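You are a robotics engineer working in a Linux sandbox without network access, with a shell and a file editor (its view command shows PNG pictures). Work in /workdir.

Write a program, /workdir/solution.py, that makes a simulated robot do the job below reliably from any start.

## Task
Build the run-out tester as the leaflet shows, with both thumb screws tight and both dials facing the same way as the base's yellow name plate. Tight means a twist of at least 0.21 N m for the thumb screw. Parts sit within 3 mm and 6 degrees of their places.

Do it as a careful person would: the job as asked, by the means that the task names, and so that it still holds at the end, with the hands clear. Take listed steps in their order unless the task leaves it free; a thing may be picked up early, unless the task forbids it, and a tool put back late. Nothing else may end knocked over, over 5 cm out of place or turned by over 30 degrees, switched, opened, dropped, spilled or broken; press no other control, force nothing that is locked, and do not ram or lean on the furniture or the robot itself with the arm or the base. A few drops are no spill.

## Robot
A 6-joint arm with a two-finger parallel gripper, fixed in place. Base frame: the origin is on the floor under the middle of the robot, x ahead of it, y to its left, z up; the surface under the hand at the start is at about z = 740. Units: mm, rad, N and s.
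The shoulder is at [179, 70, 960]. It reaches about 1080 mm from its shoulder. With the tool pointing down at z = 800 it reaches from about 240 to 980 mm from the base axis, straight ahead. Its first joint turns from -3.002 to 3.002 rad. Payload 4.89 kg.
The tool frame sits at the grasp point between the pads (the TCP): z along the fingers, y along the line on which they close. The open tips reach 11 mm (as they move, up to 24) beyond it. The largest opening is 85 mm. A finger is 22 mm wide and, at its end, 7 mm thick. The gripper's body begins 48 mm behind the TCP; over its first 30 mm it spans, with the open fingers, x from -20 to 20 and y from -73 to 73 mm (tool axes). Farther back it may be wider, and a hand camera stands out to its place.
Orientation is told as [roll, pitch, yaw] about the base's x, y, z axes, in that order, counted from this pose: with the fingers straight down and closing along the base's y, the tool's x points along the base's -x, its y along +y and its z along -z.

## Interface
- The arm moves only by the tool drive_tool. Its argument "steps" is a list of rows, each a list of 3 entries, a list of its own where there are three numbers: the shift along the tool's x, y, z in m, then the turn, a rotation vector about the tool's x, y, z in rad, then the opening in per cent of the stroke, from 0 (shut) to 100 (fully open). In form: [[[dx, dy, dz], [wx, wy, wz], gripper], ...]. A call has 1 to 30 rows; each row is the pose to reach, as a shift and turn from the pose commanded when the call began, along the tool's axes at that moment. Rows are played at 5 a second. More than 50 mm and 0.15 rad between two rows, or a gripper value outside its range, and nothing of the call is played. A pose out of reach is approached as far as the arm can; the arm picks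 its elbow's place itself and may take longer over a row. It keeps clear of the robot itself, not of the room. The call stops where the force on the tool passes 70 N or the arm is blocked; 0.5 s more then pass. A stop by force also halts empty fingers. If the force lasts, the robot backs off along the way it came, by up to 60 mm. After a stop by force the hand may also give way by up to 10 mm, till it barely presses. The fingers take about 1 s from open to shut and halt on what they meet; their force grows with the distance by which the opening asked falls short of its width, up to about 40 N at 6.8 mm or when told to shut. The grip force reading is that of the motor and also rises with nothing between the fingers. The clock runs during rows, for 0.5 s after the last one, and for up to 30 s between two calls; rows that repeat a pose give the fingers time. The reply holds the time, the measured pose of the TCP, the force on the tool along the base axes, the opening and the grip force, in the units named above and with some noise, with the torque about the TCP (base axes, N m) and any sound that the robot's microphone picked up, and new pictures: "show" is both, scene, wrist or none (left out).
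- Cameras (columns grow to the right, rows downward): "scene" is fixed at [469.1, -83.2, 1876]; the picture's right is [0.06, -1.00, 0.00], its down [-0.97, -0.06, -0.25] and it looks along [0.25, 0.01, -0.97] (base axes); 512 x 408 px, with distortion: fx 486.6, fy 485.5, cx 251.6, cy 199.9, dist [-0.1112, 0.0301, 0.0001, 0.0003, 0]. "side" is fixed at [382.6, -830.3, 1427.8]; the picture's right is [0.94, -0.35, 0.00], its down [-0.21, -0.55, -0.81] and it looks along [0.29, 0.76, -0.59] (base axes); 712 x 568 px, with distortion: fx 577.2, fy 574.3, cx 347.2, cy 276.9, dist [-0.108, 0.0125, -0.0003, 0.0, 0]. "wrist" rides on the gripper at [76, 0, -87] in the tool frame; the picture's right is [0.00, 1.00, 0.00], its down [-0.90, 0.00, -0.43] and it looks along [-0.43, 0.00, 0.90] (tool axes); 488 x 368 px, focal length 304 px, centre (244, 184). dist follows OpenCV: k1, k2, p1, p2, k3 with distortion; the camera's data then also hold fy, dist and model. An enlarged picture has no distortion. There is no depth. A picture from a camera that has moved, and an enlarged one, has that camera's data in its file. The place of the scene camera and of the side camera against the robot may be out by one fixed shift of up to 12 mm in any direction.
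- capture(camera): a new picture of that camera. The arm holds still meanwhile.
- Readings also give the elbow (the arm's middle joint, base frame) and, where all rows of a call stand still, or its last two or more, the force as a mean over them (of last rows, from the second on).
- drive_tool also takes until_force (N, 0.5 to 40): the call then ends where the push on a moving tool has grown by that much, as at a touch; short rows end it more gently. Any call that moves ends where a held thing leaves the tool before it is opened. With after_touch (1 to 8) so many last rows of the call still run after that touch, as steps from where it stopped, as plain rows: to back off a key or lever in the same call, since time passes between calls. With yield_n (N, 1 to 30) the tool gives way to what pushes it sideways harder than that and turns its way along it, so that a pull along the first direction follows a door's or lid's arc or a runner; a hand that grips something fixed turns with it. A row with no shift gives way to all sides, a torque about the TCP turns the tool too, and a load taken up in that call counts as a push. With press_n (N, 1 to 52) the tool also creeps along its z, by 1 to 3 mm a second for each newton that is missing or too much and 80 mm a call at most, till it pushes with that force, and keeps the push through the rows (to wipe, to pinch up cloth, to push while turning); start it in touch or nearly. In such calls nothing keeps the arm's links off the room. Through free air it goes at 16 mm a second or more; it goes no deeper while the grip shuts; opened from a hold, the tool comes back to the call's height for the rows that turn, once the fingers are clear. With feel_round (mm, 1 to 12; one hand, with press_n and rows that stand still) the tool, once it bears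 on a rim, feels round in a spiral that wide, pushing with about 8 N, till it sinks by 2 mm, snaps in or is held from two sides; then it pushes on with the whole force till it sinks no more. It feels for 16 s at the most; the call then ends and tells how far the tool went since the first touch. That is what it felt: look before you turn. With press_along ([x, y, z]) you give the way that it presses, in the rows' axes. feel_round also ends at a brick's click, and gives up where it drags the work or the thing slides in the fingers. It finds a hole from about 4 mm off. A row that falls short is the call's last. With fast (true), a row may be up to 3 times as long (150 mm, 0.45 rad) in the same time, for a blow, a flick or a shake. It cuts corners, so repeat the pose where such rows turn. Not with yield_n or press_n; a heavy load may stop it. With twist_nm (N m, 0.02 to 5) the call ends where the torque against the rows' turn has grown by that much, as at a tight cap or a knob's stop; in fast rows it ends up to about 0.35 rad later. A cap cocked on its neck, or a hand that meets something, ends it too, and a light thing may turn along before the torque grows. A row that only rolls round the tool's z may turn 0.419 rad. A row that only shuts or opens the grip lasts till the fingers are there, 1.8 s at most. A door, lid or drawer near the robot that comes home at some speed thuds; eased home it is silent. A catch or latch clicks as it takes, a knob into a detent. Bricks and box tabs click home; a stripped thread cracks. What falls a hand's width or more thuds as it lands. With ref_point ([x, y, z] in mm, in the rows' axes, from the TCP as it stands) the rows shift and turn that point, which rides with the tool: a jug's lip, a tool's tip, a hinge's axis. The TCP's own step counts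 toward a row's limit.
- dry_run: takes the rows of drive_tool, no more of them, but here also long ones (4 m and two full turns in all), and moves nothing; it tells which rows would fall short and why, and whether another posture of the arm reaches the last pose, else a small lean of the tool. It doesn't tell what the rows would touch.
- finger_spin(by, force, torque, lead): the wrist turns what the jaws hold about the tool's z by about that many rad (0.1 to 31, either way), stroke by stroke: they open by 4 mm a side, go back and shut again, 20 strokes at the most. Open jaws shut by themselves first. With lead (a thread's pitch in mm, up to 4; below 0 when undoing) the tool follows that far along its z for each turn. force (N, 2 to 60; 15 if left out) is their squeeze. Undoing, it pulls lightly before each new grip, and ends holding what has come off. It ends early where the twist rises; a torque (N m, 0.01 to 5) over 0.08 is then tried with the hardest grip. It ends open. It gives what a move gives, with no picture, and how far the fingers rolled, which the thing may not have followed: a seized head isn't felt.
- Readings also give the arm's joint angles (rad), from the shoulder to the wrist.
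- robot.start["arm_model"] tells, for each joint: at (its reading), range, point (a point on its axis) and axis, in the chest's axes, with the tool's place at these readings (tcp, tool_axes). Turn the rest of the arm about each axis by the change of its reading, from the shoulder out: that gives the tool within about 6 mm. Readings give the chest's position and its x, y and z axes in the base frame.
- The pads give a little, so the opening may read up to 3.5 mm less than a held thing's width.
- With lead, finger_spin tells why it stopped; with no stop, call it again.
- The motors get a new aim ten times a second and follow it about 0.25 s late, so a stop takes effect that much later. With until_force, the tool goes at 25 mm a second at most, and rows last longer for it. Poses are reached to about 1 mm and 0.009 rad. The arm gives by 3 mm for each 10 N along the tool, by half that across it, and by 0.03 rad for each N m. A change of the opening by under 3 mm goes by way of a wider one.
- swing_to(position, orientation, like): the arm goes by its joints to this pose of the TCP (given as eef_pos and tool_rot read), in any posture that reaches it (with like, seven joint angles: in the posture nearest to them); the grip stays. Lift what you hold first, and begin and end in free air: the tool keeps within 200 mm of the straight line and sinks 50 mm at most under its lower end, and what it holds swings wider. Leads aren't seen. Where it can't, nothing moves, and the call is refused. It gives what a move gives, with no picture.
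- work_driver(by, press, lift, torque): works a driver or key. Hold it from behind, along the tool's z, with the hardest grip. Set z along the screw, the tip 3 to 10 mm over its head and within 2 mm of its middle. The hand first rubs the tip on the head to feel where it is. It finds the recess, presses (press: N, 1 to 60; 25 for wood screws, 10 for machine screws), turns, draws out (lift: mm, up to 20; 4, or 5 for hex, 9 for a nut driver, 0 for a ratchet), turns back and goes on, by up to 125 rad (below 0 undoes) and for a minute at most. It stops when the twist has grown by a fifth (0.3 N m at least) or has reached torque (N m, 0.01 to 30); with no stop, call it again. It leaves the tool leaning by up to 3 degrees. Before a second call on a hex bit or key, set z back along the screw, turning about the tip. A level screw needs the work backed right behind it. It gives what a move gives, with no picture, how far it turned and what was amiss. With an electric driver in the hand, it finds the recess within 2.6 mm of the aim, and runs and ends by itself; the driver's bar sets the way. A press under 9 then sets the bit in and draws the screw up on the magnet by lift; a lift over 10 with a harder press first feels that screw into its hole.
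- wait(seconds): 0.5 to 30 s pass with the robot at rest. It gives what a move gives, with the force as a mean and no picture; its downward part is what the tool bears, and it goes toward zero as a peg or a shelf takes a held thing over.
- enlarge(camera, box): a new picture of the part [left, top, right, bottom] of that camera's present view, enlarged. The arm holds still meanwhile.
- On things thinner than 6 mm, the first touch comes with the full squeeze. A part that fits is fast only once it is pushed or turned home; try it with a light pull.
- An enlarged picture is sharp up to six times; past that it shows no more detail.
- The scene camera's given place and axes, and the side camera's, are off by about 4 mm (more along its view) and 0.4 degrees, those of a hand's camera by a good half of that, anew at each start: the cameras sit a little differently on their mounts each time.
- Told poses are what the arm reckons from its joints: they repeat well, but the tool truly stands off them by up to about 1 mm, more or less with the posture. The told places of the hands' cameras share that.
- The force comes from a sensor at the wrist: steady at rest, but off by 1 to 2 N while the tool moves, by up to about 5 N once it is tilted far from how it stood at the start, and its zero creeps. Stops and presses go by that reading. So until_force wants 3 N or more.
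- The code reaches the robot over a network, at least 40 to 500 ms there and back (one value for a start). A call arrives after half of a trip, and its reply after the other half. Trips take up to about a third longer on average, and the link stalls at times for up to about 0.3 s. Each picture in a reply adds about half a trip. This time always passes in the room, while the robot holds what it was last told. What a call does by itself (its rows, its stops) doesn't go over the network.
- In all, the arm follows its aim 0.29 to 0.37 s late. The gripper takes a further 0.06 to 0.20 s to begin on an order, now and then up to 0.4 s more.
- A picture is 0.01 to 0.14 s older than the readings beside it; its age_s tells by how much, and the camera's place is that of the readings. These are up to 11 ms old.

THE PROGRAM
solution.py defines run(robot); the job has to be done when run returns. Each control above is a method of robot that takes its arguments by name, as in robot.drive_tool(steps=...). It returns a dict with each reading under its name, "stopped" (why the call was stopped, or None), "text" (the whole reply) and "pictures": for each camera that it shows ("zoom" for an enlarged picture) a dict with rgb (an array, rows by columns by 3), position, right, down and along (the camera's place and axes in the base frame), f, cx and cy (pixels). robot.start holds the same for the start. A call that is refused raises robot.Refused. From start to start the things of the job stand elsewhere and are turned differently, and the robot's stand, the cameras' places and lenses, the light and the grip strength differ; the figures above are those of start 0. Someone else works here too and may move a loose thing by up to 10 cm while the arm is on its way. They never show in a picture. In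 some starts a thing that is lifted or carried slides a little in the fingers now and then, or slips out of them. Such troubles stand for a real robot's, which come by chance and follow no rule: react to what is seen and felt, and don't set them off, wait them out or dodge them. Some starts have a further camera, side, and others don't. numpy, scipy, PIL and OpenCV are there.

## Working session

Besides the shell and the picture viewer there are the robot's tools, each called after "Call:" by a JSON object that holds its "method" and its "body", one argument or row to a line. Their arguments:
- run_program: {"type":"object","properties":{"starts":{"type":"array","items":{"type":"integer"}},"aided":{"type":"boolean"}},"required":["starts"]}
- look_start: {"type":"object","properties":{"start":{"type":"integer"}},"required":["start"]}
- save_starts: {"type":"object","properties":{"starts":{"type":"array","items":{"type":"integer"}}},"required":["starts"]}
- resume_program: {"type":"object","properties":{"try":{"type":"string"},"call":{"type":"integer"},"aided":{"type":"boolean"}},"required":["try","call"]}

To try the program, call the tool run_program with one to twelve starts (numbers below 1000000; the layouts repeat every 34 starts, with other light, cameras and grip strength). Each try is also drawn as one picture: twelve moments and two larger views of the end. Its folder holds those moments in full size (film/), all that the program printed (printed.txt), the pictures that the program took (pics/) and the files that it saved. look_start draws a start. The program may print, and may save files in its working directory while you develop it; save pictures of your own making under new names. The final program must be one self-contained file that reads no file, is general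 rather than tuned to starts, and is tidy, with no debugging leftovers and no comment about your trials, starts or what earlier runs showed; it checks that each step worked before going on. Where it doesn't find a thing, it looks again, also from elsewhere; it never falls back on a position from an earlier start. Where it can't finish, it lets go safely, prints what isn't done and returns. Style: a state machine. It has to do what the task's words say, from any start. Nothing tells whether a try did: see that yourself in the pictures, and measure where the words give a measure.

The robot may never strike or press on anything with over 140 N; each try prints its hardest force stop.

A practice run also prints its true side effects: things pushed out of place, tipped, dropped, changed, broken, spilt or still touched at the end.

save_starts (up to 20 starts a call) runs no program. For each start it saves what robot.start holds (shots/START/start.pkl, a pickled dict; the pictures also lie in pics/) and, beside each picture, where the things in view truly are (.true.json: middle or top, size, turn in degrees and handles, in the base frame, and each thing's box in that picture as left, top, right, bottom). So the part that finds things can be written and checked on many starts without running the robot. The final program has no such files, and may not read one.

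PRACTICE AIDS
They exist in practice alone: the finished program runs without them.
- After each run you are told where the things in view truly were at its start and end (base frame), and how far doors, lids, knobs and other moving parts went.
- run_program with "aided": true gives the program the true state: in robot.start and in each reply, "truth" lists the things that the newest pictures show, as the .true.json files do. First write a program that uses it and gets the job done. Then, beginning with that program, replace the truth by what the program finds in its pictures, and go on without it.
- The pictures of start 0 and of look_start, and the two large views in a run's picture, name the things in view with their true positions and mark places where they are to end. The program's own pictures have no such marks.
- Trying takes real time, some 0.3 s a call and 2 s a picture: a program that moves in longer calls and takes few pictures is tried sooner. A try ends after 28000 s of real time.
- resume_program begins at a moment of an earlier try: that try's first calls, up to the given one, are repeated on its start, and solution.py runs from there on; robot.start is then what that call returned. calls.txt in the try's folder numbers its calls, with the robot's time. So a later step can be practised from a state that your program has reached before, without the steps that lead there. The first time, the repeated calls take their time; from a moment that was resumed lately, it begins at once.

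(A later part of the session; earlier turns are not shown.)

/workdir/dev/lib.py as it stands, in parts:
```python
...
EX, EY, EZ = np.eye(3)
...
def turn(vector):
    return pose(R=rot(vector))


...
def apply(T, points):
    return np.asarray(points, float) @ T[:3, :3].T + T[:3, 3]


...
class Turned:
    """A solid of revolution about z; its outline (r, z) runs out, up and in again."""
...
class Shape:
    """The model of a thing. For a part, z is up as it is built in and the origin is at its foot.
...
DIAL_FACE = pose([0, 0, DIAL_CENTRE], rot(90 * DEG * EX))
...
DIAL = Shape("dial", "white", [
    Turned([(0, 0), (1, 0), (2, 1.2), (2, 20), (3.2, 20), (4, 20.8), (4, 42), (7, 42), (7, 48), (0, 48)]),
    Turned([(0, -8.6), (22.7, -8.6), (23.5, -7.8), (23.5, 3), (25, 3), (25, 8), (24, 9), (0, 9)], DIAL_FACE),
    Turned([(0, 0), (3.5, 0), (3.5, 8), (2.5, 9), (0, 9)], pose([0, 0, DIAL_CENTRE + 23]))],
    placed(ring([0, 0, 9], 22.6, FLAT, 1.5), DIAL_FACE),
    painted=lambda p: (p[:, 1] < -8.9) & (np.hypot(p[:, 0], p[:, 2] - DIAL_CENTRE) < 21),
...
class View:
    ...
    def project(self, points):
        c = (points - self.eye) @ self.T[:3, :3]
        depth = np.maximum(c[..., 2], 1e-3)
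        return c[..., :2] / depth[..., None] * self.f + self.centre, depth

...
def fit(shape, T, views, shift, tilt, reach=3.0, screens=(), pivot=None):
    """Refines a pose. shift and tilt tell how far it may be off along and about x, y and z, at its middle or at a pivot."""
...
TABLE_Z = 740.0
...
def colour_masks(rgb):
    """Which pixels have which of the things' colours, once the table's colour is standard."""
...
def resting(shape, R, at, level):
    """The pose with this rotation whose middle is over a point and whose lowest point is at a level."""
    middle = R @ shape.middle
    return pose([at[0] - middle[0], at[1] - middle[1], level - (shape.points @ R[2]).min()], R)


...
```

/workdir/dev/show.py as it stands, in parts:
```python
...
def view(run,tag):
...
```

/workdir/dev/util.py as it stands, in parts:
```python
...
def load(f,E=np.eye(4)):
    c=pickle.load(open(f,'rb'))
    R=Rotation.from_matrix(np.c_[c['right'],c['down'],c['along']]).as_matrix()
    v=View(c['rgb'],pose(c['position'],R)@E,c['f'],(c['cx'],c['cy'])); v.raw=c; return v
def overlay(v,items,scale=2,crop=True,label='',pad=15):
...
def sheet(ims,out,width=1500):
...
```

```bash
cd /workdir
python3 dev/brief.py 020_start24 | cut -c1-260 | head -70; grep -n "photo\|map p" runs/020_start24/log.txt | awk '{printf "%s%s ",$3,$4}' | cut -c1-2500
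```

```text
##### 020_start24
survey 0:dowel  #0 r0 c0.65 SEA
look 0:dowel dowel #67 r756 f0.71 l0.65 l0.66 cost1.65 t0 p0.73(-0.1,-0.2) c0.63 c0.63 hand0.76(0.2,-0.0,-0.1;0.1) a0.70(-0.3,0.1) INS z814.5 F(0.1,-1.0,1.5) z795.5 F(-0.4,-0.8,1.0) z795.4 F(-4.2,-0.4,14.9) chk0.71 z769.9
look 1:dowel dowel #86 r828 f0.77 l0.78 l0.78 cost1.65 t0 p0.74(0.2,-0.3) c0.55 c0.55 hand0.75(0.1,0.0,-0.3;-0.1) a0.75(-0.4,-0.1) INS z814.6 F(0.5,-0.9,0.3) z795.6 F(-0.2,-1.2,1.9) z795.5 F(-2.4,-0.7,13.2) chk0.76 z769.9
look 2:dowel dowel #105 r883 f0.85 l0.86 l0.85 two0.80 cost4.07 t7 p0.71(0.4,-0.0) c0.62 c0.62 hand0.70(0.3,-0.1,0.6;0.3) a0.72(0.0,-0.2) INS z818.4 F(0.1,-2.0,0.7) z798.7 F(0.4,-1.9,1.6) z798.6 F(-1.2,-1.5,14.7) chk0.74 z769.5
look 3:dowel dowel #126 r939 f0.28 l0.19 l0.17 two0.23 !!the dial is in the way cost4.07 t7
look 3:dowel dial aside #130 r948 f0.49 l0.46 l0.47 two0.36 cost1.73 t0 ASIDE p0.40(-0.9,-0.3) hand0.40(0.6,-0.1,-0.8;3.3) PUT
look 3:dowel dowel #148 r999 l0.03 !!it is not where it was
survey 3:dowel  #150 r1004 SEA
look 3:dowel dowel #175 r1058 f0.70 l0.74 l0.74 cost1.76 t0 p0.76(0.4,-0.2) c0.55 c0.56 {stopped in row 6: the held thing left the tool; the commanded pose is now the measured one} !!it slipped out
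survey 3:dowel  #186 r1085 SEA
look 3:dowel dowel #230 r1314 f0.81 l0.79 l0.64 two0.62 cost2.72 t2 p0.72(1.7,0.5) c0.60 c0.61 hand0.63(1.1,-0.2,-0.2;5.5) a0.74(0.2,-0.2) INS z815.4 F(-0.6,-1.5,1.0) z795.7 F(-0.1,-1.0,1.0) z795.6 F(-3.4,-0.4,13.3) chk0.74 z769.9
look 4:vee block vee block #251 r1360 f0.70 l0.79 l0.79 cost0.24 t7 p0.73(0.2,-0.1) c0.63 c0.63 hand0.74(0.1,-0.1,2.7;-0.8) a0.74(0.4,0.0) INS z827.6 F(-0.1,-2.4,-2.4) z804.4 F(0.1,-3.3,-1.8) z804.2 F(-1.1,-3.7,11.5) chk0.70 z783.8
look 5:vee block vee block #270 r1402 f0.68 l0.79 l0.79 cost0.08 t7 p0.74(-0.2,0.3) {stopped in row 13: the held thing left the tool; the commanded pose is now the measured one ['heard: thud']} !!it slipped out
survey 5:vee block  #279 r1422 SEA
look 5:vee block vee block #324 r1722 f0.71 l0.68 l0.68 cost2.70 t38 p0.81(-0.0,-0.5) c0.75 c0.76 hand0.83(-0.1,-0.1,0.4;-0.7) a0.57(0.0,0.3) INS z823.9 F(-2.8,-1.5,0.7) z801.2 F(-2.6,-1.4,1.0) z801.0 F(-4.1,0.0,11.4) chk0.81 z783.6
look 6:end stop end stop #344 r1782 f0.85 l0.87 l0.87 cost0.08 t0 p0.76(-0.6,0.2) c0.63 c0.63 hand0.65(0.1,-0.2,0.1;0.1) a0.51(0.1,0.1) INS z836.0 F(-0.8,-2.2,-0.2) z817.5 F(-1.2,-2.2,0.7) z817.4 F(-4.4,-2.3,12.5) chk0.80 z783.0
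look 7:test bar test bar #363 r1836 f0.83 l0.81 l0.81 cost2.22 t0 p0.75(0.3,0.0) c0.46 c0.45 hand0.63(-0.0,-0.2,0.7;-1.6) a0.48(0.1,-0.2) INS z843.9 F(-1.3,-1.0,-1.4) z820.6 F(-0.6,-1.1,1.5) z820.7 F(-2.9,-1.4,11.9) SLI chk0.42 z799.1
look 8:pillar pillar #390 r1927 f0.75 l0.57 l0.57 cost0.03 t0 p0.64(-0.2,-0.5) c0.63 c0.63 hand0.71(-0.2,-0.1,0.4;0.3) a0.52(0.0,0.2) INS z841.7 F(-0.2,-2.3,-0.4) z830.0 F(-0.2,-1.7,2.2) z829.9 F(-2.1,-1.4,13.1) chk0.77 z799.1
look 9:pillar pillar #409 r1970 f0.72 l0.55 l0.54 cost0.00 t0 p0.68(-0.2,-0.7) {stopped in row 10: the held thing left the tool; the commanded pose is now the measured one} !!it slipped out
survey 9:pillar  #417 r1985 SEA
look 9:pillar pillar #510 r3219 f0.69 l0.64 l0.64 two0.57 cost7.29 t0 ASIDE p0.60(-0.6,-0.3) hand0.63(0.0,0.1,-0.2;0.0) PUT
look 9:pillar pillar #528 r3284 f0.59 l0.34 l0.33 two0.61 cost1.71 t45 p0.58(0.6,0.3) c0.64 c0.64 hand0.57(0.2,-0.1,0.7;0.6) a0.71(-0.1,-0.2) INS z836.8 F(2.0,-4.2,-0.8) z826.0 F(1.4,-3.8,1.4) z826.0 F(0.6,-2.9,14.0) chk0.56 z797.8
look 10:bridge bridge #550 r3350 f0.73 l0.73 l0.73 cost0.66 t0 p0.67(0.2,-0.3) c0.54 c0.54 hand0.67(0.2,-0.1,0.1;-0.2) a0.58(0.0,0.0) INS z866.1 F(-0.9,-1.7,-1.3) z853.4 F(0.0,-2.0,-1.5) z853.3 F(-2.5,1.3,11.9) chk0.62 z833.4
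look 11:collar collar #569 r3419 f0.77 l0.61 l0.61 cost2.58 t0 p0.79(-0.5,0.1) c0.61 c0.61 hand0.78(-0.1,-0.1,0.3;-0.5) a0.68(0.2,0.1) INS z871.8 F(-0.5,-1.6,0.8) z863.9 F(-0.1,-1.6,1.4) z863.9 F(-1.5,0.9,14.2) chk0.74 z842.4
look 12:collar collar #588 r3481 f0.80 l0.63 l0.62 cost2.54 t0 p0.80(-0.5,-0.3) c0.54 c0.55 hand0.78(-0.1,-0.1,-0.1;-0.9) a0.66(0.5,-0.3) INS z871.8 F(-0.9,-1.6,0.8) z863.5 F(-0.2,-1.8,1.1) z863.5 F(-2.6,0.1,15.0) chk0.79 z841.6
look 13:thumb screw thumb screw #607 r3539 f0.64 l0.53 l0.53 cost1.54 t46 p0.55(-0.1,-0.0) c0.14 c0.21 hand0.67(-0.2,0.1,0.4;-0.5) a0.70(0.2,-0.2) INS z973.3 F(1.7,-4.1,0.8) z960.6 F(1.3,-3.9,0.9) z902.5 F(0.8,-3.8,0.4) z880.9 F(1.2,-4.4,1.8) z880.8 F(-0.8,-0.
look 14:thumb screw thumb screw #635 r3953 f0.75 l0.64 l0.64 cost1.86 t46 p0.61(0.4,-0.4) c0.00 c0.00 hand0.61(-0.5,0.2,0.3;-0.7) a0.62(0.1,-0.3) INS z973.2 F(1.2,-3.6,-0.1) z961.7 F(2.3,-3.4,-0.1) z902.8 F(1.0,-3.8,-0.7) z881.4 F(1.9,-3.4,0.7) z881.2 F(1.8,-3
look 15:orange pin orange pin #664 r4378 f0.77 l0.79 l0.79 cost0.63 t0 p0.74(0.4,0.2) c0.62 c0.63 hand0.59(-0.5,-0.2,1.1;-1.3) a0.68(0.0,-0.4) INS z905.1 F(-1.1,-1.6,0.1) z867.3 F(-0.5,-1.9,1.1) z867.1 F(-3.2,-1.2,14.6) chk0.81 z833.4
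look 16:bush bush #683 r4433 f0.79 l0.74 l0.75 cost3.76 t0 p0.73(0.3,-0.1) c0.62 c0.64 hand0.70(0.1,-0.1,-0.3;0.1) a0.75(-0.0,0.2) INS z880.9 F(-0.4,-1.7,0.7) z865.6 F(-0.4,-2.0,1.1) z865.5 F(-3.3,-0.7,14.8) chk0.75 z838.2
look 17:bush bush #702 r4481 f0.77 l0.59 l0.60 cost3.80 t0 p0.73(-0.4,-0.5) c0.65 c0.65 hand0.66(-0.2,-0.1,-1.3;-0.5) a0.73(0.3,-0.2) INS z879.7 F(-0.5,-2.0,0.1) z864.0 F(-0.2,-1.4,0.7) z864.0 F(-3.9,0.0,14.6) chk0.72 z837.1
look 18:dial dial #721 r4546 l0.62 l0.62 two0.59 cost0.11 t0 p0.67(0.1,-0.7) c0.56 c0.56 hand0.66(0.2,0.0,0.6;-0.0) a0.54(0.2,-0.6) INS z935.4 F(-0.7,-1.0,0.0) z923.4 F(0.4,-0.9,-0.2) z888.8 F(0.2,-2.0,0.8) z888.7 F(-3.7,-1.2,14.9) chk0.66 z857.4
sweep 19:dial  #746 r4617
look 19:dial dial #773 r4894 l0.30 !!it is not where it was
survey 19:dial  #775 r4898 SEA
sweep 19:dial  #834 r5486
look 19:dial dial #872 r5897 l0.55 l0.56
nudge 19:dial dial #874 r5913 !!there is no way to grip it
survey 19:dial  #874 r5920 SEA
p001 p002#22 p003#24 p004#26 p005#28 p006#30 p007#32 p008#34 p009#36 p010#38 p011#40 p012#42 p013#44 p014#46 p015#48 p016#50 p017#52 p018#54 p019#56 p020#58 p021#60 p022#62 p023#65 p024#67 p025#69 p026#71 p027#77 p028#79 p029#86 p030#88 p031#90 p032#96 p033#98 p034#105 p035#107 p036#109 p037#111 p038#117 p039#119 p040#126 p041#128 p042#130 p043#132 p044#134 p045#136 p046#144 p047#150 p048 p049#173 p050#175 p051#177 p052#179 p053#185 p054 p055#208 p056#210 p057#212 p058#214 p059#216 p060#218 p061#220 p062#222 p063#224 p064#226 p065#228 p066#230 p067#232 p068#234 p069#236 p070#242 p071#244 p072#251 p073#253 p074#255 p075#261 p076#263 p077#270 p078#272 p079#274 p080 p081#301 p082#304 p083#306 p084#308 p085#310 p086#312 p087#314 p088#316 p089#318 p090#320 p091#322 p092#324 p093#326 p094#329 p095#335 p096#337 p097#344 p098#346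 p099#348 p100#354 p101#356 p102#363 p103#365 p104#367 p105#373 p106#375 p107#388 p108#390 p109#392 p110#394 p111#400 p112#402 p113#409 p114#411 p115#413 p116 p117#439 p118#441 p119#443 p120#445 p121#447 p122#449 p123#451 p124#453 p125#455 p126#457 p127#459 p128#461 p129#463 p130#465 p131#467 p132#469 p133#471 p134#473 p135#475 p136#477 p137#479 p138#481 p139#483 p140#485 p141#487 p142#489 p143#491 p144#494 p145#496 p146#498 p147#500 p148#502 p149#504 p150#506 p151#508 p152#510 p153#512 p154#514 p155#517 p156#524 p157#530 p158#532 p159#534 p160#541 p161#543 p162#550 p163#552 p164#554 p165#560 p166#562 p167#569 p168#571 p169#573 p170#579 p171#581 p172#588 p173#590 p174#592 p175#598 p176#600 p177#607 p178#609 p179#611 p180#617 p181#619 p182#628 p183#630 p184#637 p185#639 p186#646 p187#648 p188#657 p189#659 p190#666 p191#668 p192#674 p193#676 p194#683 p195#685 p196#687 p197#693 p198#695 p199#702 p200#704 p201#706 p202#712 p203#714 p204#721 p205#723 p206#725 p207#727 p208#733 p209#735 p210#744 p211#746 p212#748 p213#750 p214#752 p215#754 p216#756 p217#759 p218#761 p219#763 p220#765 p221#767 p222#769 p223#771 p224#773 p225#775 p226 p227#797 p228#799 p229#801 p230#803 p231#805 p232#807 p233#809 p234#811 p235#813 p236#815 p237#817 p238#819 p239#821 p240#823 p241#826 p242#828 p243#830 p244#832 p245#834 p246#836 p247#838 p248#840 p249#842 p250#844 p251#846 p252#848 p253#850 p254#852 p255#854 p256#856 p257#858 p258#860 p259#862 p260#864 p261#866 p262#868 p263#870 p264#872 p265#874 p266 p267#896 p268#898 p269#900 p270#902 p271#905 p272#907 p273#909 p274#911 p275#913 p276#915 p277#917 p278#919 p279#921 p280#923 p281#925 p282#927 p283#929 p284#931 p285
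```

```bash
cd /workdir/dev; python3 show.py 020_start24 40w 41w 42 43 44 45 46w 47w 225w 265 && echo ok
```

```text
ok
```

View /tmp/a.png

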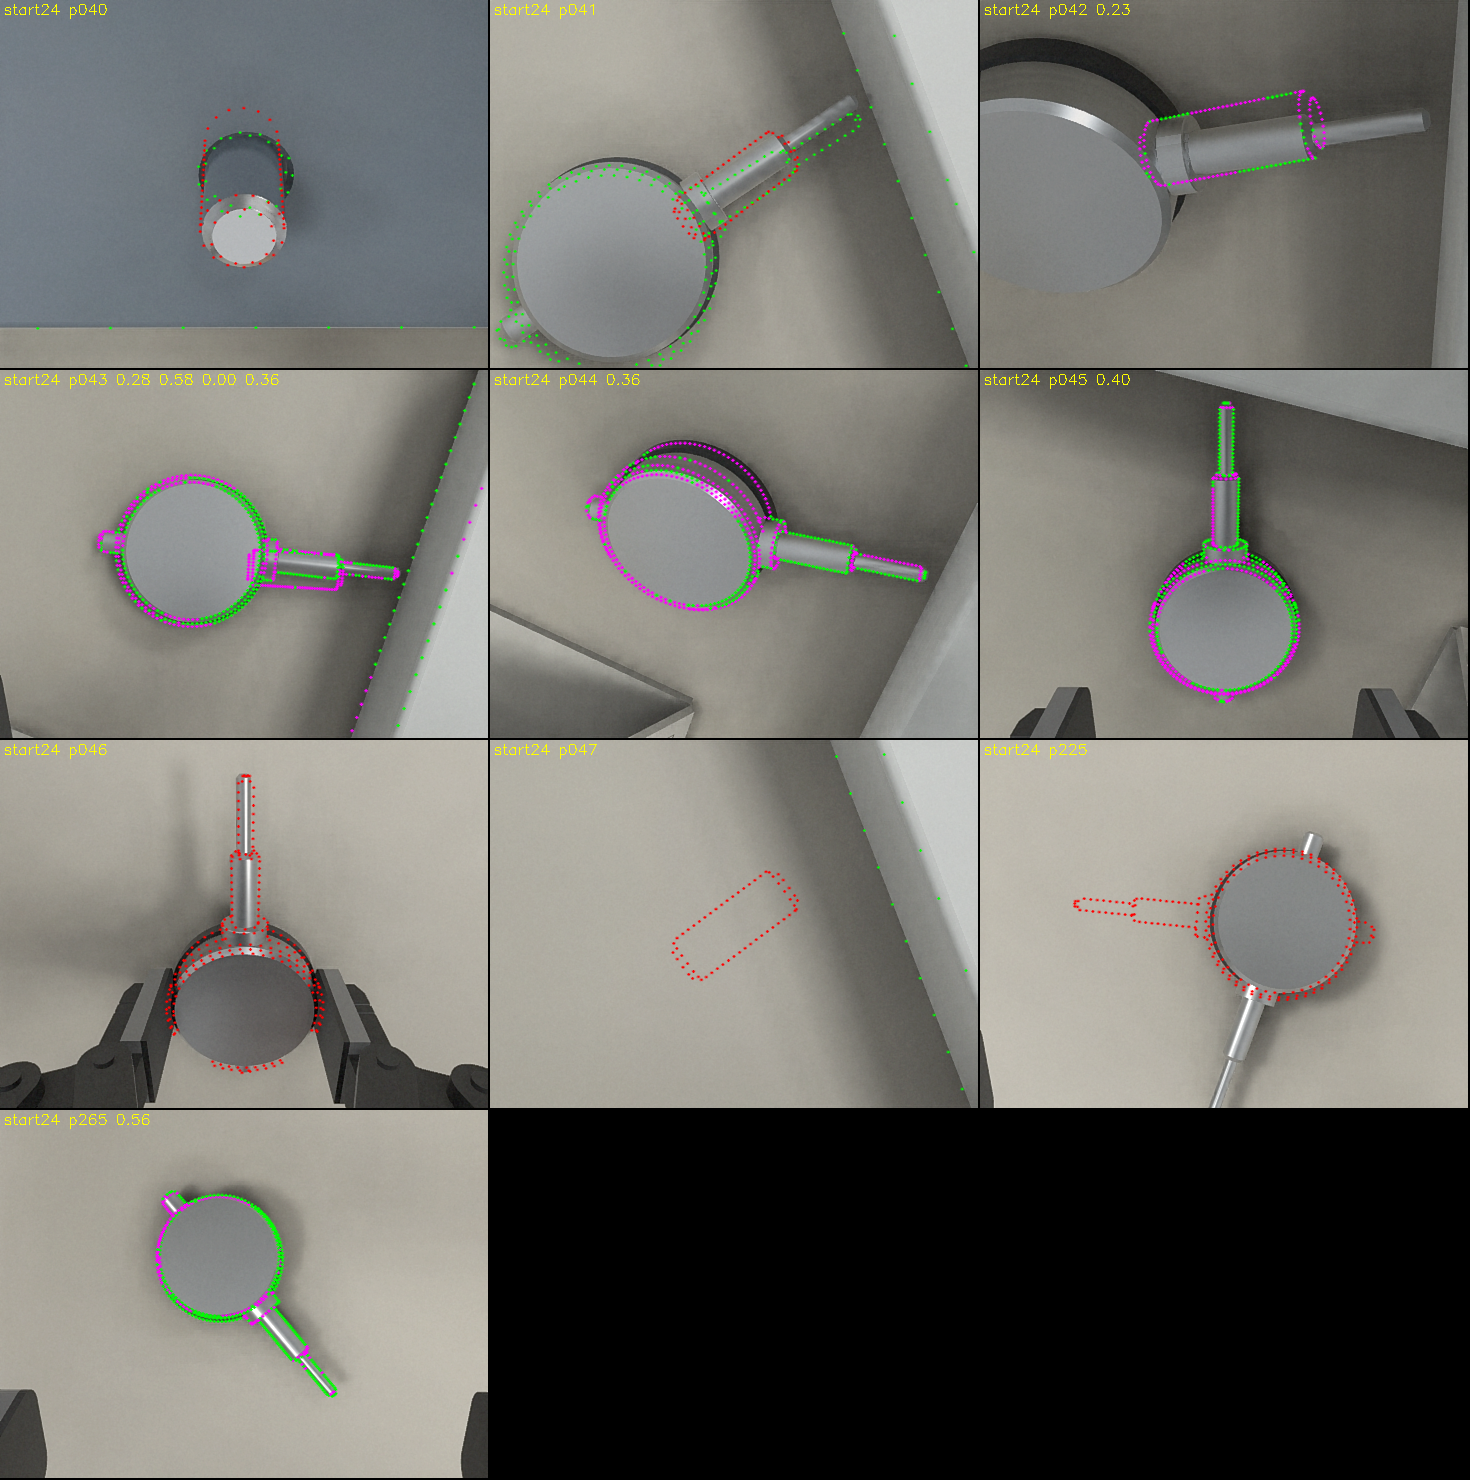

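```bash
cd /workdir/dev; grep -n "dial" ../runs/020_start24/log.txt | head -12 | cut -c1-420; grep -n "stock" ../runs/020_start20/log.txt | head -2 | cut -c1-700; cat > t30.py <<'E'
from show import *
ims=[]
for run,tag,at in [('020_start20','p001',(624,-569)),('020_start24','p001',None),('020_start24','p048',(440,380)),('020_start24','p226',(440,380)),('020_start24','p266',(440,380))]:
    v=view(run,tag)
    if at is None:
        at=[apply(T,DIAL.middle) for n,T,s,vs,w in pickle.load(open(f'/workdir/runs/{run}/fits.pkl','rb')) if n=='dial' and w=='look'][0][:2]
    u,w=v.project(np.array([*at,750.]))[0].astype(int); m=colour_masks(v.rgb)
    sl=np.s_[max(w-90,0):w+90,max(u-90,0):u+90]
    a=np.clip(v.rgb[sl],0,255).astype(np.uint8); b=np.stack([m['white'][sl],m['steel'][sl],m['black'][sl]],-1).astype(np.uint8)*255
    ims.append(cv2.resize(np.vstack([a,b]),None,fx=1.6,fy=1.6,interpolation=cv2.INTER_CUBIC))
sheet(ims,'/tmp/a.png',1480)
E
python3 t30.py && echo ok
```

```text
17:   stock bridge 0.80 [802 -47 746]; rack 0.79 [740 263 754]; rack 0.60 [ 776 -345  766]; cradle 0.77 [748 -35 749]; screw 0.68 [ 692 -517  750]; block 0.70 [860 414 757]; block 0.69 [547 215 757]; screw 0.59 [ 598 -290  750]; collar 0.70 [ 663 -388  746]; collar 0.68 [ 578 -420  747]; pin 0.61 [597 360 768]; stop 0.72 [577 153 769]; bush 0.72 [ 793 -497  750]; bar 0.72 [ 506 -133  746]; pillar 0.77 [ 708 -266  776
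29:   stock rack 0.69 [738 263 754]; dowel 0.54 [787 240 756]; dowel 0.50 [864 219 756] MISSING dial bush
30:   stock  MISSING dial bush
44:   stock rack 0.56 [ 778 -344  766] MISSING dial bush dowel
54:   propped dial 0.62 [ 776.33 -265.62  801.16] z [-0. -0.  1.] 162 s
55:   stock  MISSING dial bush
68:   stock dowel 0.49 [844 329 756] MISSING dial bush
73:   propped dial 0.15 [776.63 268.21 752.87] z [-0.59 -0.81  0.08] 109 s
74:   stock  MISSING dial bush
88:   fit nb dial score 0.59 n 359 moved [ 0.41  0.51 -0.  ] rot [-0.   -0.   -0.04] at [ 776.75 -265.11  801.16]
89:   stock  MISSING screw rack dial bush
94:   propped dial 0.12 [ 817.85 -357.22  752.9 ] z [0.95 0.32 0.03] 75 s
17:   stock bridge 0.73 [866 -72 746]; rack 0.76 [798 211 754]; rack 0.68 [ 837 -401  766]; dial 0.63 [ 865 -264  749]; dial 0.50 [ 624 -569  749]; cradle 0.52 [790 -89 749]; block 0.77 [804  62 757]; screw 0.68 [ 705 -271  750]; block 0.66 [647 201 757]; screw 0.60 [ 821 -601  750]; collar 0.74 [ 536 -316  747]; collar 0.68 [ 677 -330  746]; pin 0.69 [862 173 768]; stop 0.78 [666 291 769]; bush 0.75 [ 505 -542  750]; bush 0.74 [ 777 -408  750]; pillar 0.76 [ 491 -187  776]; bar 0.65 [791 -89 759]; pillar 0.64 [ 942 -502  776]; dowel 0.51 [864 212 756]; dowel 0.49 [583 -61 756]; dowel 0.46 [948 150 756]; dowel 0.42 [798 336 756] 
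ok
```

View /tmp/a.png

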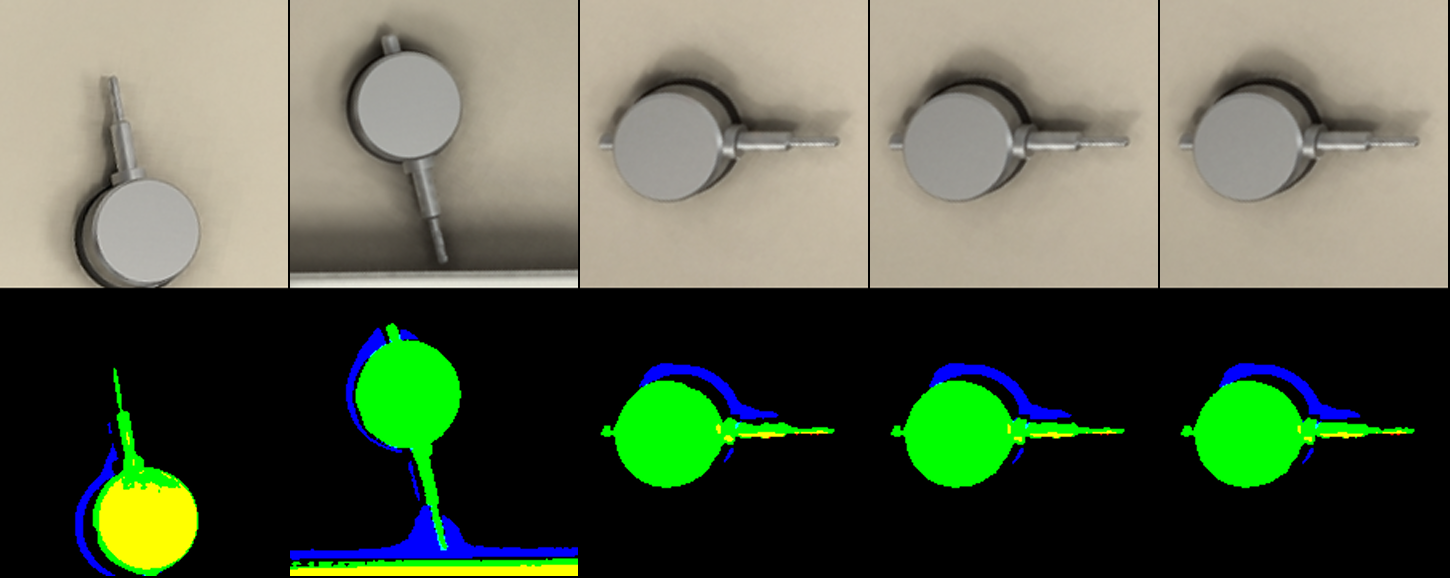

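```bash
cd /workdir/dev; sed -n 17,135p ../runs/020_start24/log.txt | grep -v "^   #" | cut -c1-330; grep -n "stock" ../runs/020_start24/log.txt | head -1 | cut -c400-900
```

```text
   stock bridge 0.80 [802 -47 746]; rack 0.79 [740 263 754]; rack 0.60 [ 776 -345  766]; cradle 0.77 [748 -35 749]; screw 0.68 [ 692 -517  750]; block 0.70 [860 414 757]; block 0.69 [547 215 757]; screw 0.59 [ 598 -290  750]; collar 0.70 [ 663 -388  746]; collar 0.68 [ 578 -420  747]; pin 0.61 [597 360 768]; stop 0.72 [577 153 7
== search 0:dowel None  call 32 real 161
   photo p008 #34 f 304
   fit nb leaflet score 0.61 n 34 moved [-0.65  0.76 -0.  ] rot [-0.    0.    0.05] at [945.74 -63.32 870.55]
   fit nb bridge score 0.19 n 2 moved [-0.5  -0.06 -0.  ] rot [-0.    0.    0.05] at [801.66 -47.35 746.  ]
   fit nb cradle score 0.00 n 0 moved [0. 0. 0.] rot [0. 0. 0.] at [748.1  -34.59 749.  ]
   fit nb vee block score 0.75 n 84 moved [-1.99 -1.1  -0.  ] rot [ 0.   -0.   -0.03] at [858.44 412.54 757.  ]
   fit nb vee block score 0.79 n 100 moved [-1.94 -0.23  0.  ] rot [ 0.   -0.    0.02] at [545.37 215.18 757.  ]
   fit nb orange pin score 0.69 n 59 moved [-1.51 -0.68  0.  ] rot [-0. -0. -0.] at [595.1  359.37 768.  ]
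   fit nb end stop score 0.00 n 0 moved [0. 0. 0.] rot [0. 0. 0.] at [577.25 152.78 769.  ]
   fit nb dowel score 0.36 n 136 moved [-2.01 -1.01 -0.  ] rot [0. 0. 0.] at [844.71 328.26 756.  ]
   stock rack 0.69 [738 263 754]; dowel 0.54 [787 240 756]; dowel 0.50 [864 219 756] MISSING dial bush
   stock  MISSING dial bush
   photo p009 #36 f 304
   fit nb leaflet score 0.75 n 116 moved [1.13 1.22 0.  ] rot [ 0.   -0.    0.15] at [947.53 -62.87 870.55]
   fit nb bridge score 0.74 n 455 moved [0.79 0.9  0.  ] rot [ 0.   -0.    0.05] at [802.95 -46.4  746.  ]
   fit nb cradle score 0.58 n 229 moved [1.05 1.37 0.  ] rot [-0.   -0.   -0.04] at [749.15 -33.22 749.  ]
   fit nb thumb screw score 0.00 n 0 moved [0. 0. 0.] rot [0. 0. 0.] at [ 691.55 -517.07  750.18]
   fit nb thumb screw score 0.47 n 123 moved [0.61 0.27 0.  ] rot [-0.    0.   -0.09] at [ 598.39 -289.76  750.18]
   fit nb collar score 0.77 n 44 moved [ 0.39 -0.02 -0.  ] rot [-0. -0.  0.] at [ 663.05 -388.27  746.5 ]
   fit nb collar score 0.00 n 0 moved [0. 0. 0.] rot [0. 0. 0.] at [ 578.33 -419.55  746.5 ]
   fit nb bush score 0.64 n 160 moved [ 1.54 -0.19  0.  ] rot [0. 0. 0.] at [ 794.72 -497.63  750.  ]
   fit nb test bar score 0.00 n 0 moved [0. 0. 0.] rot [0. 0. 0.] at [ 506.14 -132.82  746.  ]
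   fit nb pillar score 0.71 n 249 moved [ 1.13  1.12 -0.  ] rot [-0.  0. -0.] at [ 708.89 -264.42  776.5 ]
   fit nb pillar score 0.44 n 374 moved [1.36 1.47 0.  ] rot [ 0.  0. -0.] at [ 747.16 -156.98  776.5 ]
   stock rack 0.56 [ 778 -344  766] MISSING dial bush dowel
   photo p010 #38 f 530
   photo p011 #40 f 663
   propped dowel 0.34 [ 846.27 -358.99  746.94] z [0.93 0.28 0.24] 24 s
   photo p012 #42 f 510
   photo p013 #44 f 532
   propped dial 0.62 [ 776.33 -265.62  801.16] z [-0. -0.  1.] 162 s
   stock  MISSING dial bush
   photo p014 #46 f 304
   fit nb leaflet score 0.07 n 2 moved [-0.17  0.51 -0.  ] rot [-0.  0.  0.] at [947.36 -62.36 870.55]
   fit nb bridge score 0.00 n 0 moved [0. 0. 0.] rot [0. 0. 0.] at [802.95 -46.4  746.  ]
   fit nb cradle score 0.00 n 0 moved [0. 0. 0.] rot [0. 0. 0.] at [749.15 -33.22 749.  ]
   fit nb vee block score 0.68 n 289 moved [-0.81 -0.67 -0.  ] rot [-0.    0.    0.07] at [857.63 411.86 757.  ]
   fit nb vee block score 0.00 n 0 moved [0. 0. 0.] rot [0. 0. 0.] at [545.37 215.18 757.  ]
   fit nb orange pin score 0.00 n 0 moved [0. 0. 0.] rot [0. 0. 0.] at [595.1  359.37 768.  ]
   fit nb end stop score 0.00 n 0 moved [0. 0. 0.] rot [0. 0. 0.] at [577.25 152.78 769.  ]
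   fit nb pin rack score 0.76 n 290 moved [-0.89 -0.27 -0.  ] rot [-0.   -0.    0.01] at [737.6  262.64 754.  ]
   fit nb dowel score 0.62 n 135 moved [-1.07  0.05 -0.  ] rot [-0. -0. -0.] at [785.9  240.46 756.  ]
   fit nb dowel score 0.40 n 136 moved [-0.09 -0.51  0.  ] rot [ 0.  0. -0.] at [864.32 218.09 756.  ]
   stock dowel 0.49 [844 329 756] MISSING dial bush
   photo p015 #48 f 577
   photo p016 #50 f 601
   propped dial 0.15 [776.63 268.21 752.87] z [-0.59 -0.81  0.08] 109 s
   stock  MISSING dial bush
   photo p017 #52 f 304
   fit nb leaflet score 0.60 n 147 moved [0.33 1.62 0.  ] rot [-0.   -0.   -0.04] at [947.86 -61.25 870.55]
   fit nb bridge score 0.69 n 156 moved [-0.07  0.58 -0.  ] rot [0.   0.   0.15] at [802.88 -45.82 746.  ]
   fit nb cradle score 0.00 n 0 moved [0. 0. 0.] rot [0. 0. 0.] at [749.15 -33.22 749.  ]
   fit nb thumb screw score 0.00 n 0 moved [0. 0. 0.] rot [0. 0. 0.] at [ 691.55 -517.07  750.18]
   fit nb thumb screw score 0.00 n 0 moved [0. 0. 0.] rot [0. 0. 0.] at [ 598.39 -289.76  750.18]
   fit nb collar score 0.00 n 0 moved [0. 0. 0.] rot [0. 0. 0.] at [ 663.05 -388.27  746.5 ]
   fit nb collar score 0.00 n 0 moved [0. 0. 0.] rot [0. 0. 0.] at [ 578.33 -419.55  746.5 ]
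   fit nb bush score 0.19 n 8 moved [ 0.39  0.08 -0.  ] rot [ 0. -0. -0.] at [ 795.11 -497.55  750.  ]
   fit nb pillar score 0.72 n 139 moved [-0.58  1.01  0.  ] rot [ 0. -0. -0.] at [ 708.3  -263.41  776.5 ]
   fit nb pillar score 0.40 n 79 moved [ 0.01  0.27 -0.  ] rot [ 0.  0. -0.] at [ 747.17 -156.71  776.5 ]
   fit nb dowel score 0.36 n 131 moved [-0.5   1.85  0.  ] rot [ 0.   -0.   -0.02] at [ 845.77 -357.14  746.94]
   fit nb dial score 0.59 n 359 moved [ 0.41  0.51 -0.  ] rot [-0.   -0.   -0.04] at [ 776.75 -265.11  801.16]
   stock  MISSING screw rack dial bush
   photo p018 #54 f 511
   photo p019 #56 f 602
   propped dial 0.12 [ 817.85 -357.22  752.9 ] z [0.95 0.32 0.03] 75 s
   stock  MISSING dial bush
   photo p020 #58 f 304
   fit nb leaflet score 0.80 n 115 moved [-0.72 -0.42 -0.  ] rot [-0.    0.    0.01] at [947.14 -61.67 870.55]
   fit nb bridge score 0.76 n 445 moved [-1.16 -0.8  -0.  ] rot [-0.   -0.   -0.08] at [801.72 -46.62 746.  ]
   fit nb cradle score 0.58 n 327 moved [-0.71 -0.56  0.  ] rot [ 0.    0.   -0.01] at [748.44 -33.78 749.  ]
   fit nb vee block score 0.70 n 14 moved [-0.08  0.49  0.  ] rot [ 0.  0. -0.] at [545.29 215.66 757.  ]
   fit nb thumb screw score 0.00 n 0 moved [0. 0. 0.] rot [0. 0. 0.] at [ 598.39 -289.76  750.18]
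   fit nb end stop score 0.72 n 177 moved [-0.14  0.19 -0.  ] rot [ 0. -0. -0.] at [577.11 152.97 769.  ]
   fit nb test bar score 0.66 n 36 moved [-1.44 -0.21  0.  ] rot [0.   0.   0.06] at [ 504.71 -133.03  746.  ]
   fit nb pillar score 0.00 n 0 moved [0. 0. 0.] rot [0. 0. 0.] at [ 708.3  -263.41  776.5 ]
   fit nb pillar score 0.56 n 313 moved [-0.84 -0.99 -0.  ] rot [ 0. -0.  0.] at [ 746.33 -157.7   776.5 ]
   fit nb pin rack score 0.00 n 0 moved [0. 0. 0.] rot [0. 0. 0.] at [737.6  262.64 754.  ]
   fit nb dowel score 0.00 n 0 moved [0. 0. 0.] rot [0. 0. 0.] at [785.9  240.46 756.  ]
   fit nb dowel score 0.00 n 0 moved [0. 0. 0.] rot [0. 0. 0.] at [864.32 218.09 756.  ]
   fit nb dowel score 0.00 n 0 moved [0. 0. 0.] rot [0. 0. 0.] at [ 846.27 -358.99  746.94]
   fit nb dial score 0.00 n 0 moved [0. 0. 0.] rot [0. 0. 0.] at [ 776.75 -265.11  801.16]
   fit nb screw rack score 0.00 n 0 moved [0. 0. 0.] rot [0. 0. 0.] at [ 777.53 -344.07  766.  ]
   stock  MISSING dial bush
   stock  MISSING dial bush
   photo p021 #60 f 304
   fit nb leaflet score 0.00 n 0 moved [0. 0. 0.] rot [0. 0. 0.] at [947.14 -61.67 870.55]
   fit nb bridge score 0.00 n 0 moved [0. 0. 0.] rot [0. 0. 0.] at [801.72 -46.62 746.  ]
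   fit nb cradle score 0.00 n 0 moved [0. 0. 0.] rot [0. 0. 0.] at [748.44 -33.78 749.  ]
   fit nb thumb screw score 0.00 n 0 moved [0. 0. 0.] rot [0. 0. 0.] at [ 691.55 -517.07  750.18]
   fit nb thumb screw score 0.52 n 369 moved [ 0.7  -1.06  0.  ] rot [0.   0.   0.11] at [ 599.09 -290.82  750.18]
   fit nb collar score 0.75 n 182 moved [ 0.99 -0.91  0.  ] rot [0. 0. 0.] at [ 664.03 -389.19  746.5 ]
   fit nb collar score 0.77 n 186 moved [ 0.93 -1.31  0.  ] rot [ 0. -0.  0.] at [ 579.26 -420.86  746.5 ]
   fit nb test bar score 0.54 n 367 moved [ 0.47 -0.8  -0.  ] rot [ 0.    0.   -0.16] at [ 506.61 -133.62  746.  ]
   fit nb pillar score 0.50 n 28 moved [ 0.57 -1.79  0.  ] rot [-0. -0.  0.] at [ 708.87 -265.2   776.5 ]
   fit nb pillar score 0.00 n 0 moved [0. 0. 0.] rot [0. 0. 0.] at [ 746.33 -157.7   776.5 ]
   fit nb dial score 0.00 n 0 moved [0. 0. 0.] rot [0. 0. 0.] at [ 776.75 -265.11  801.16]
   fit nb screw rack score 0.56 n 12 moved [1.63 0.02 0.  ] rot [ 0.    0.   -0.02] at [ 779.15 -344.05  766.  ]
   stock bush 0.55 [ 459 -310  750] MISSING dial
   stock  MISSING dial
   photo p022 #62 f 304
   fit nb leaflet score 0.60 n 164 moved [-1.87  0.12  0.  ] rot [-0.   0.   0.2] at [945.27 -61.55 870.55]
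   fit nb bridge score 0.75 n 321 moved [ 0.91  0.66 -0.  ] rot [ 0.   -0.    0.03] at [802.63 -45.96 746.  ]
   fit nb cradle score 0.61 n 198 moved [0.3  0.69 0.  ] rot [-0.   -0.   -0.09] at [748.74 -33.09 749.  ]
 0.77 [ 708 -266  776]; pillar 0.71 [ 746 -158  776]; dowel 0.39 [788 241 756]; dowel 0.39 [866 218 756]; dowel 0.36 [ 766 -268  798]; dowel 0.36 [847 329 756] MISSING dial bush
```

```bash
cd /workdir/dev; cat > t31.py <<'E'
from show import *
FL=turn(np.pi*EZ)
for run in sorted(os.path.basename(r) for r in glob.glob('/workdir/runs/0[12]*') if os.path.exists(r+'/fits.pkl') and os.path.basename(r)>'015'):
    out=[]
    for n,T,s,vs,w in pickle.load(open(f'/workdir/runs/{run}/fits.pkl','rb')):
        if n!='dial' or w not in('look','final','pick','check') or s<0.3 or any(t is None for t,_ in vs): continue
        key=(tuple(t for t,_ in vs))
        if out and out[-1][0]==key: continue
        try: views=[view(run,t) for t,_ in vs]
        except Exception as e: continue
        scr=[(t.shape,t.T) for t in views[0].things if t is not views[0].part]
        r=[fit(DIAL,P,views,(2,2,0.3),(0.005,0.005,0.05),2.0,scr).score for P in (T,T@FL)]
        out.append((key,w,r))
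    if out: print(run,' '.join('%s %.2f/%.2f'%(w[0],*r) for k,w,r in out))
E
python3 t31.py
```

```text
015_start1 l 0.43/0.36 f 0.60/0.46
015_start10 l 0.58/0.46 p 0.65/0.50 l 0.55/0.49 p 0.61/0.49 c 0.64/0.39 l 0.59/0.54 p 0.74/0.51 l 0.62/0.50 p 0.62/0.47 c 0.60/0.39 c 0.58/0.37
015_start18 l 0.54/0.48 p 0.60/0.49 c 0.65/0.30 l 0.60/0.34 f 0.60/0.26 p 0.66/0.37 l 0.17/0.16 l 0.16/0.17 f 0.56/0.44 p 0.51/0.47 l 0.52/0.50 f 0.53/0.46 p 0.56/0.49 c 0.66/0.31 l 0.58/0.32 f 0.60/0.29 p 0.67/0.34
015_start2 l 0.81/0.55 p 0.72/0.53 c 0.69/0.36 l 0.63/0.49 p 0.60/0.48 c 0.69/0.36 c 0.69/0.36
015_start4 l 0.56/0.45 p 0.65/0.56 c 0.61/0.38 l 0.56/0.49 p 0.59/0.50 c 0.59/0.31 c 0.62/0.38
015_start6 l 0.53/0.47 f 0.63/0.49 p 0.62/0.52 l 0.52/0.49 p 0.63/0.54 c 0.63/0.33 l 0.55/0.51 p 0.58/0.48 c 0.59/0.38 c 0.66/0.40
015_start9 l 0.65/0.45 p 0.70/0.53 l 0.59/0.48 p 0.54/0.43 c 0.66/0.34 l 0.61/0.35 f 0.66/0.32 p 0.65/0.33 l 0.32/0.28 f 0.49/0.30 l 0.48/0.28 f 0.51/0.29 l 0.42/0.51 f 0.34/0.54 p 0.37/0.46 l 0.47/0.54 f 0.43/0.56 p 0.32/0.44 l 0.37/0.52 f 0.36/0.51 l 0.44/0.51 f 0.38/0.53 l 0.41/0.51 f 0.35/0.52 l 0.45/0.51 f 0.38/0.53 l 0.42/0.53 f 0.35/0.51 l 0.44/0.51 f 0.39/0.53
016_start1 l 0.37/0.36 f 0.63/0.41 p 0.70/0.52 l 0.64/0.49 p 0.69/0.51 c 0.62/0.40 l 0.59/0.54 p 0.66/0.54 c 0.59/0.34 c 0.63/0.38
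016_start13 l 0.69/0.50 p 0.72/0.55 c 0.70/0.35 l 0.78/0.52 p 0.71/0.53 c 0.70/0.34 c 0.73/0.38
016_start15 l 0.61/0.48 p 0.76/0.52 c 0.64/0.35 l 0.68/0.52 p 0.81/0.49 l 0.68/0.49 p 0.67/0.53 c 0.63/0.35 c 0.62/0.36
016_start16 l 0.59/0.48 p 0.64/0.51 c 0.67/0.32 l 0.75/0.55 p 0.78/0.55 c 0.68/0.35 c 0.66/0.34
016_start18 l 0.55/0.50 p 0.59/0.49 c 0.64/0.32 l 0.54/0.34 f 0.61/0.36 p 0.70/0.35 c 0.60/0.36 c 0.64/0.32
016_start5 l 0.51/0.46 f 0.62/0.49 p 0.65/0.53 l 0.69/0.49 p 0.75/0.50 c 0.60/0.32 l 0.60/0.53 p 0.64/0.50 c 0.58/0.32 c 0.64/0.39
016_start9 l 0.63/0.43 p 0.70/0.52 l 0.59/0.46 f 0.58/0.46 p 0.61/0.44 l 0.55/0.36 p 0.71/0.40 l 0.57/0.50 p 0.65/0.51 l 0.57/0.43 p 0.60/0.48
018_start0 l 0.80/0.50 p 0.65/0.47 c 0.66/0.41 l 0.58/0.50 l 0.59/0.41 p 0.50/0.33 l 0.47/0.35 p 0.77/0.50 c 0.65/0.41 c 0.65/0.41
018_start12 l 0.63/0.54 p 0.73/0.56 l 0.64/0.53 p 0.67/0.56 c 0.73/0.38 l 0.59/0.51 p 0.82/0.51 c 0.73/0.39 c 0.74/0.39
018_start3 l 0.52/0.48 p 0.68/0.51 c 0.63/0.39 l 0.56/0.52 p 0.69/0.51 c 0.63/0.41 c 0.61/0.39
018_start7 l 0.63/0.51 p 0.81/0.52 c 0.67/0.41 l 0.63/0.48 p 0.69/0.54 c 0.61/0.37 c 0.66/0.39
018_start8 l 0.58/0.46 p 0.66/0.47 l 0.79/0.54 p 0.65/0.54 c 0.64/0.39 l 0.64/0.48 f 0.63/0.47 l 0.63/0.47 p 0.65/0.46 l 0.76/0.56 p 0.65/0.53 c 0.64/0.43 c 0.63/0.40
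018_start9 l 0.65/0.45 p 0.70/0.53 l 0.58/0.49 p 0.53/0.44 c 0.69/0.37 l 0.60/0.46 f 0.61/0.47 p 0.63/0.47 l 0.66/0.50 p 0.55/0.46 c 0.67/0.33 c 0.66/0.37
020_start20 l 0.45/0.50 f 0.37/0.55 p 0.36/0.53 c 0.42/0.63 l 0.39/0.67 f 0.37/0.63 p 0.35/0.71 c 0.43/0.67 l 0.72/0.55 f 0.65/0.50 p 0.65/0.56 l 0.54/0.50 p 0.64/0.53 c 0.62/0.34 c 0.43/0.65
020_start22 l 0.76/0.53 p 0.63/0.55 c 0.70/0.37 l 0.52/0.49 p 0.67/0.54 l 0.56/0.51 p 0.69/0.53 c 0.69/0.35 c 0.68/0.36
020_start23 l 0.61/0.48 p 0.62/0.50 c 0.68/0.42 l 0.65/0.46 p 0.72/0.51 c 0.70/0.43 c 0.67/0.42
020_start24 l 0.46/0.53 f 0.37/0.54 p 0.40/0.62 l 0.62/0.32 f 0.61/0.31 p 0.68/0.36 c 0.66/0.40 l 0.55/0.49
020_start25 l 0.57/0.49 p 0.75/0.48 c 0.63/0.29 l 0.56/0.44 p 0.66/0.53 c 0.64/0.34 c 0.63/0.32
020_start26 l 0.58/0.45 p 0.58/0.44 c 0.58/0.37 l 0.60/0.47 p 0.54/0.41 c 0.60/0.37 c 0.59/0.37
```

```bash
cd /workdir/dev; cat > t32.py <<'E'
from show import *
FL=turn(np.pi*EZ)
def dial(back,R,c,shoulder=3):
    return Shape("dial","white",[DIAL.solids[0],Turned([(0,-back),(R-c,-back),(R,-back+c),(R,shoulder),(25,shoulder),(25,8),(24,9),(0,9)],DIAL_FACE),DIAL.solids[2]],DIAL.marks)
sets=[]
for run,tags in [('020_start20',['p102','p103','p104']),('020_start24',['p043','p044','p045'])]:
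    T=[T for n,T,s,vs,w in pickle.load(open(f'/workdir/runs/{run}/fits.pkl','rb')) if n=='dial' and w=='pick' and vs[0][0]==tags[-1]][0]@FL
    for t in tags: sets.append((view(run,t),T))
def sc(S):
    r=[]
    for v,T in sets:
        T=resting(S,T[:3,:3],apply(T,S.middle),TABLE_Z)
        r.append(fit(S,T,[v],(2,2,0.6),(0.01,0.01,0.05),2.0).score)
    return np.array(r)
res=[]
for back,R,c in product((8,8.6,9.2),(23,23.5,24),(0.8,1.2,1.6)):
    s=sc(dial(back,R,c)); res.append((s.mean(),back,R,c,s))
for r in sorted(res,key=lambda r:-r[0])[:8]: print('%.3f'%r[0],*r[1:])
print(sc(DIAL))
b=sorted(res,key=lambda r:-r[0])[0]; S=dial(*b[1:4]); ims=[]
for v,T in sets:
    T=fit(S,resting(S,T[:3,:3],apply(T,S.middle),TABLE_Z),[v],(2,2,0.6),(0.01,0.01,0.05),2.0).T
    ims.append(overlay(v,[(S,T)],2))
sheet(ims,'/tmp/a.png')
E
python3 t32.py
```

```text
0.667 9.2 23.5 1.6 [0.6  0.71 0.65 0.7  0.66 0.69]
0.664 8.6 23.5 1.6 [0.59 0.71 0.64 0.7  0.66 0.69]
0.639 8.6 23.5 1.2 [0.56 0.7  0.6  0.66 0.64 0.68]
0.638 9.2 23.5 1.2 [0.57 0.7  0.61 0.67 0.61 0.67]
0.635 8 23.5 1.6 [0.59 0.63 0.63 0.69 0.6  0.67]
0.628 8 23.5 1.2 [0.56 0.64 0.61 0.68 0.6  0.67]
0.616 9.2 24 1.6 [0.55 0.65 0.59 0.65 0.61 0.65]
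0.612 8.6 24 1.6 [0.57 0.62 0.6  0.66 0.59 0.63]
[0.5  0.62 0.54 0.53 0.56 0.63]
```

```bash
cd /workdir/dev; sed -i 's/product((8,8.6,9.2),(23,23.5,24),(0.8,1.2,1.6))/product((8.6,9,9.4),(23.3,23.5,23.7),(1.5,1.8,2.1))/' t32.py; python3 t32.py
```

```text
0.676 9 23.5 1.5 [0.6  0.73 0.66 0.7  0.67 0.7 ]
0.673 8.6 23.5 1.5 [0.6  0.72 0.65 0.71 0.67 0.69]
0.671 9 23.7 1.5 [0.59 0.73 0.65 0.68 0.67 0.7 ]
0.670 9.4 23.5 1.5 [0.61 0.71 0.66 0.71 0.64 0.69]
0.667 9.4 23.7 1.5 [0.61 0.71 0.64 0.7  0.65 0.7 ]
0.667 8.6 23.7 1.5 [0.59 0.71 0.65 0.69 0.67 0.69]
0.650 9 23.7 1.8 [0.58 0.69 0.64 0.65 0.66 0.67]
0.645 9.4 23.7 1.8 [0.59 0.68 0.64 0.65 0.64 0.67]
[0.5  0.62 0.54 0.53 0.56 0.63]
```

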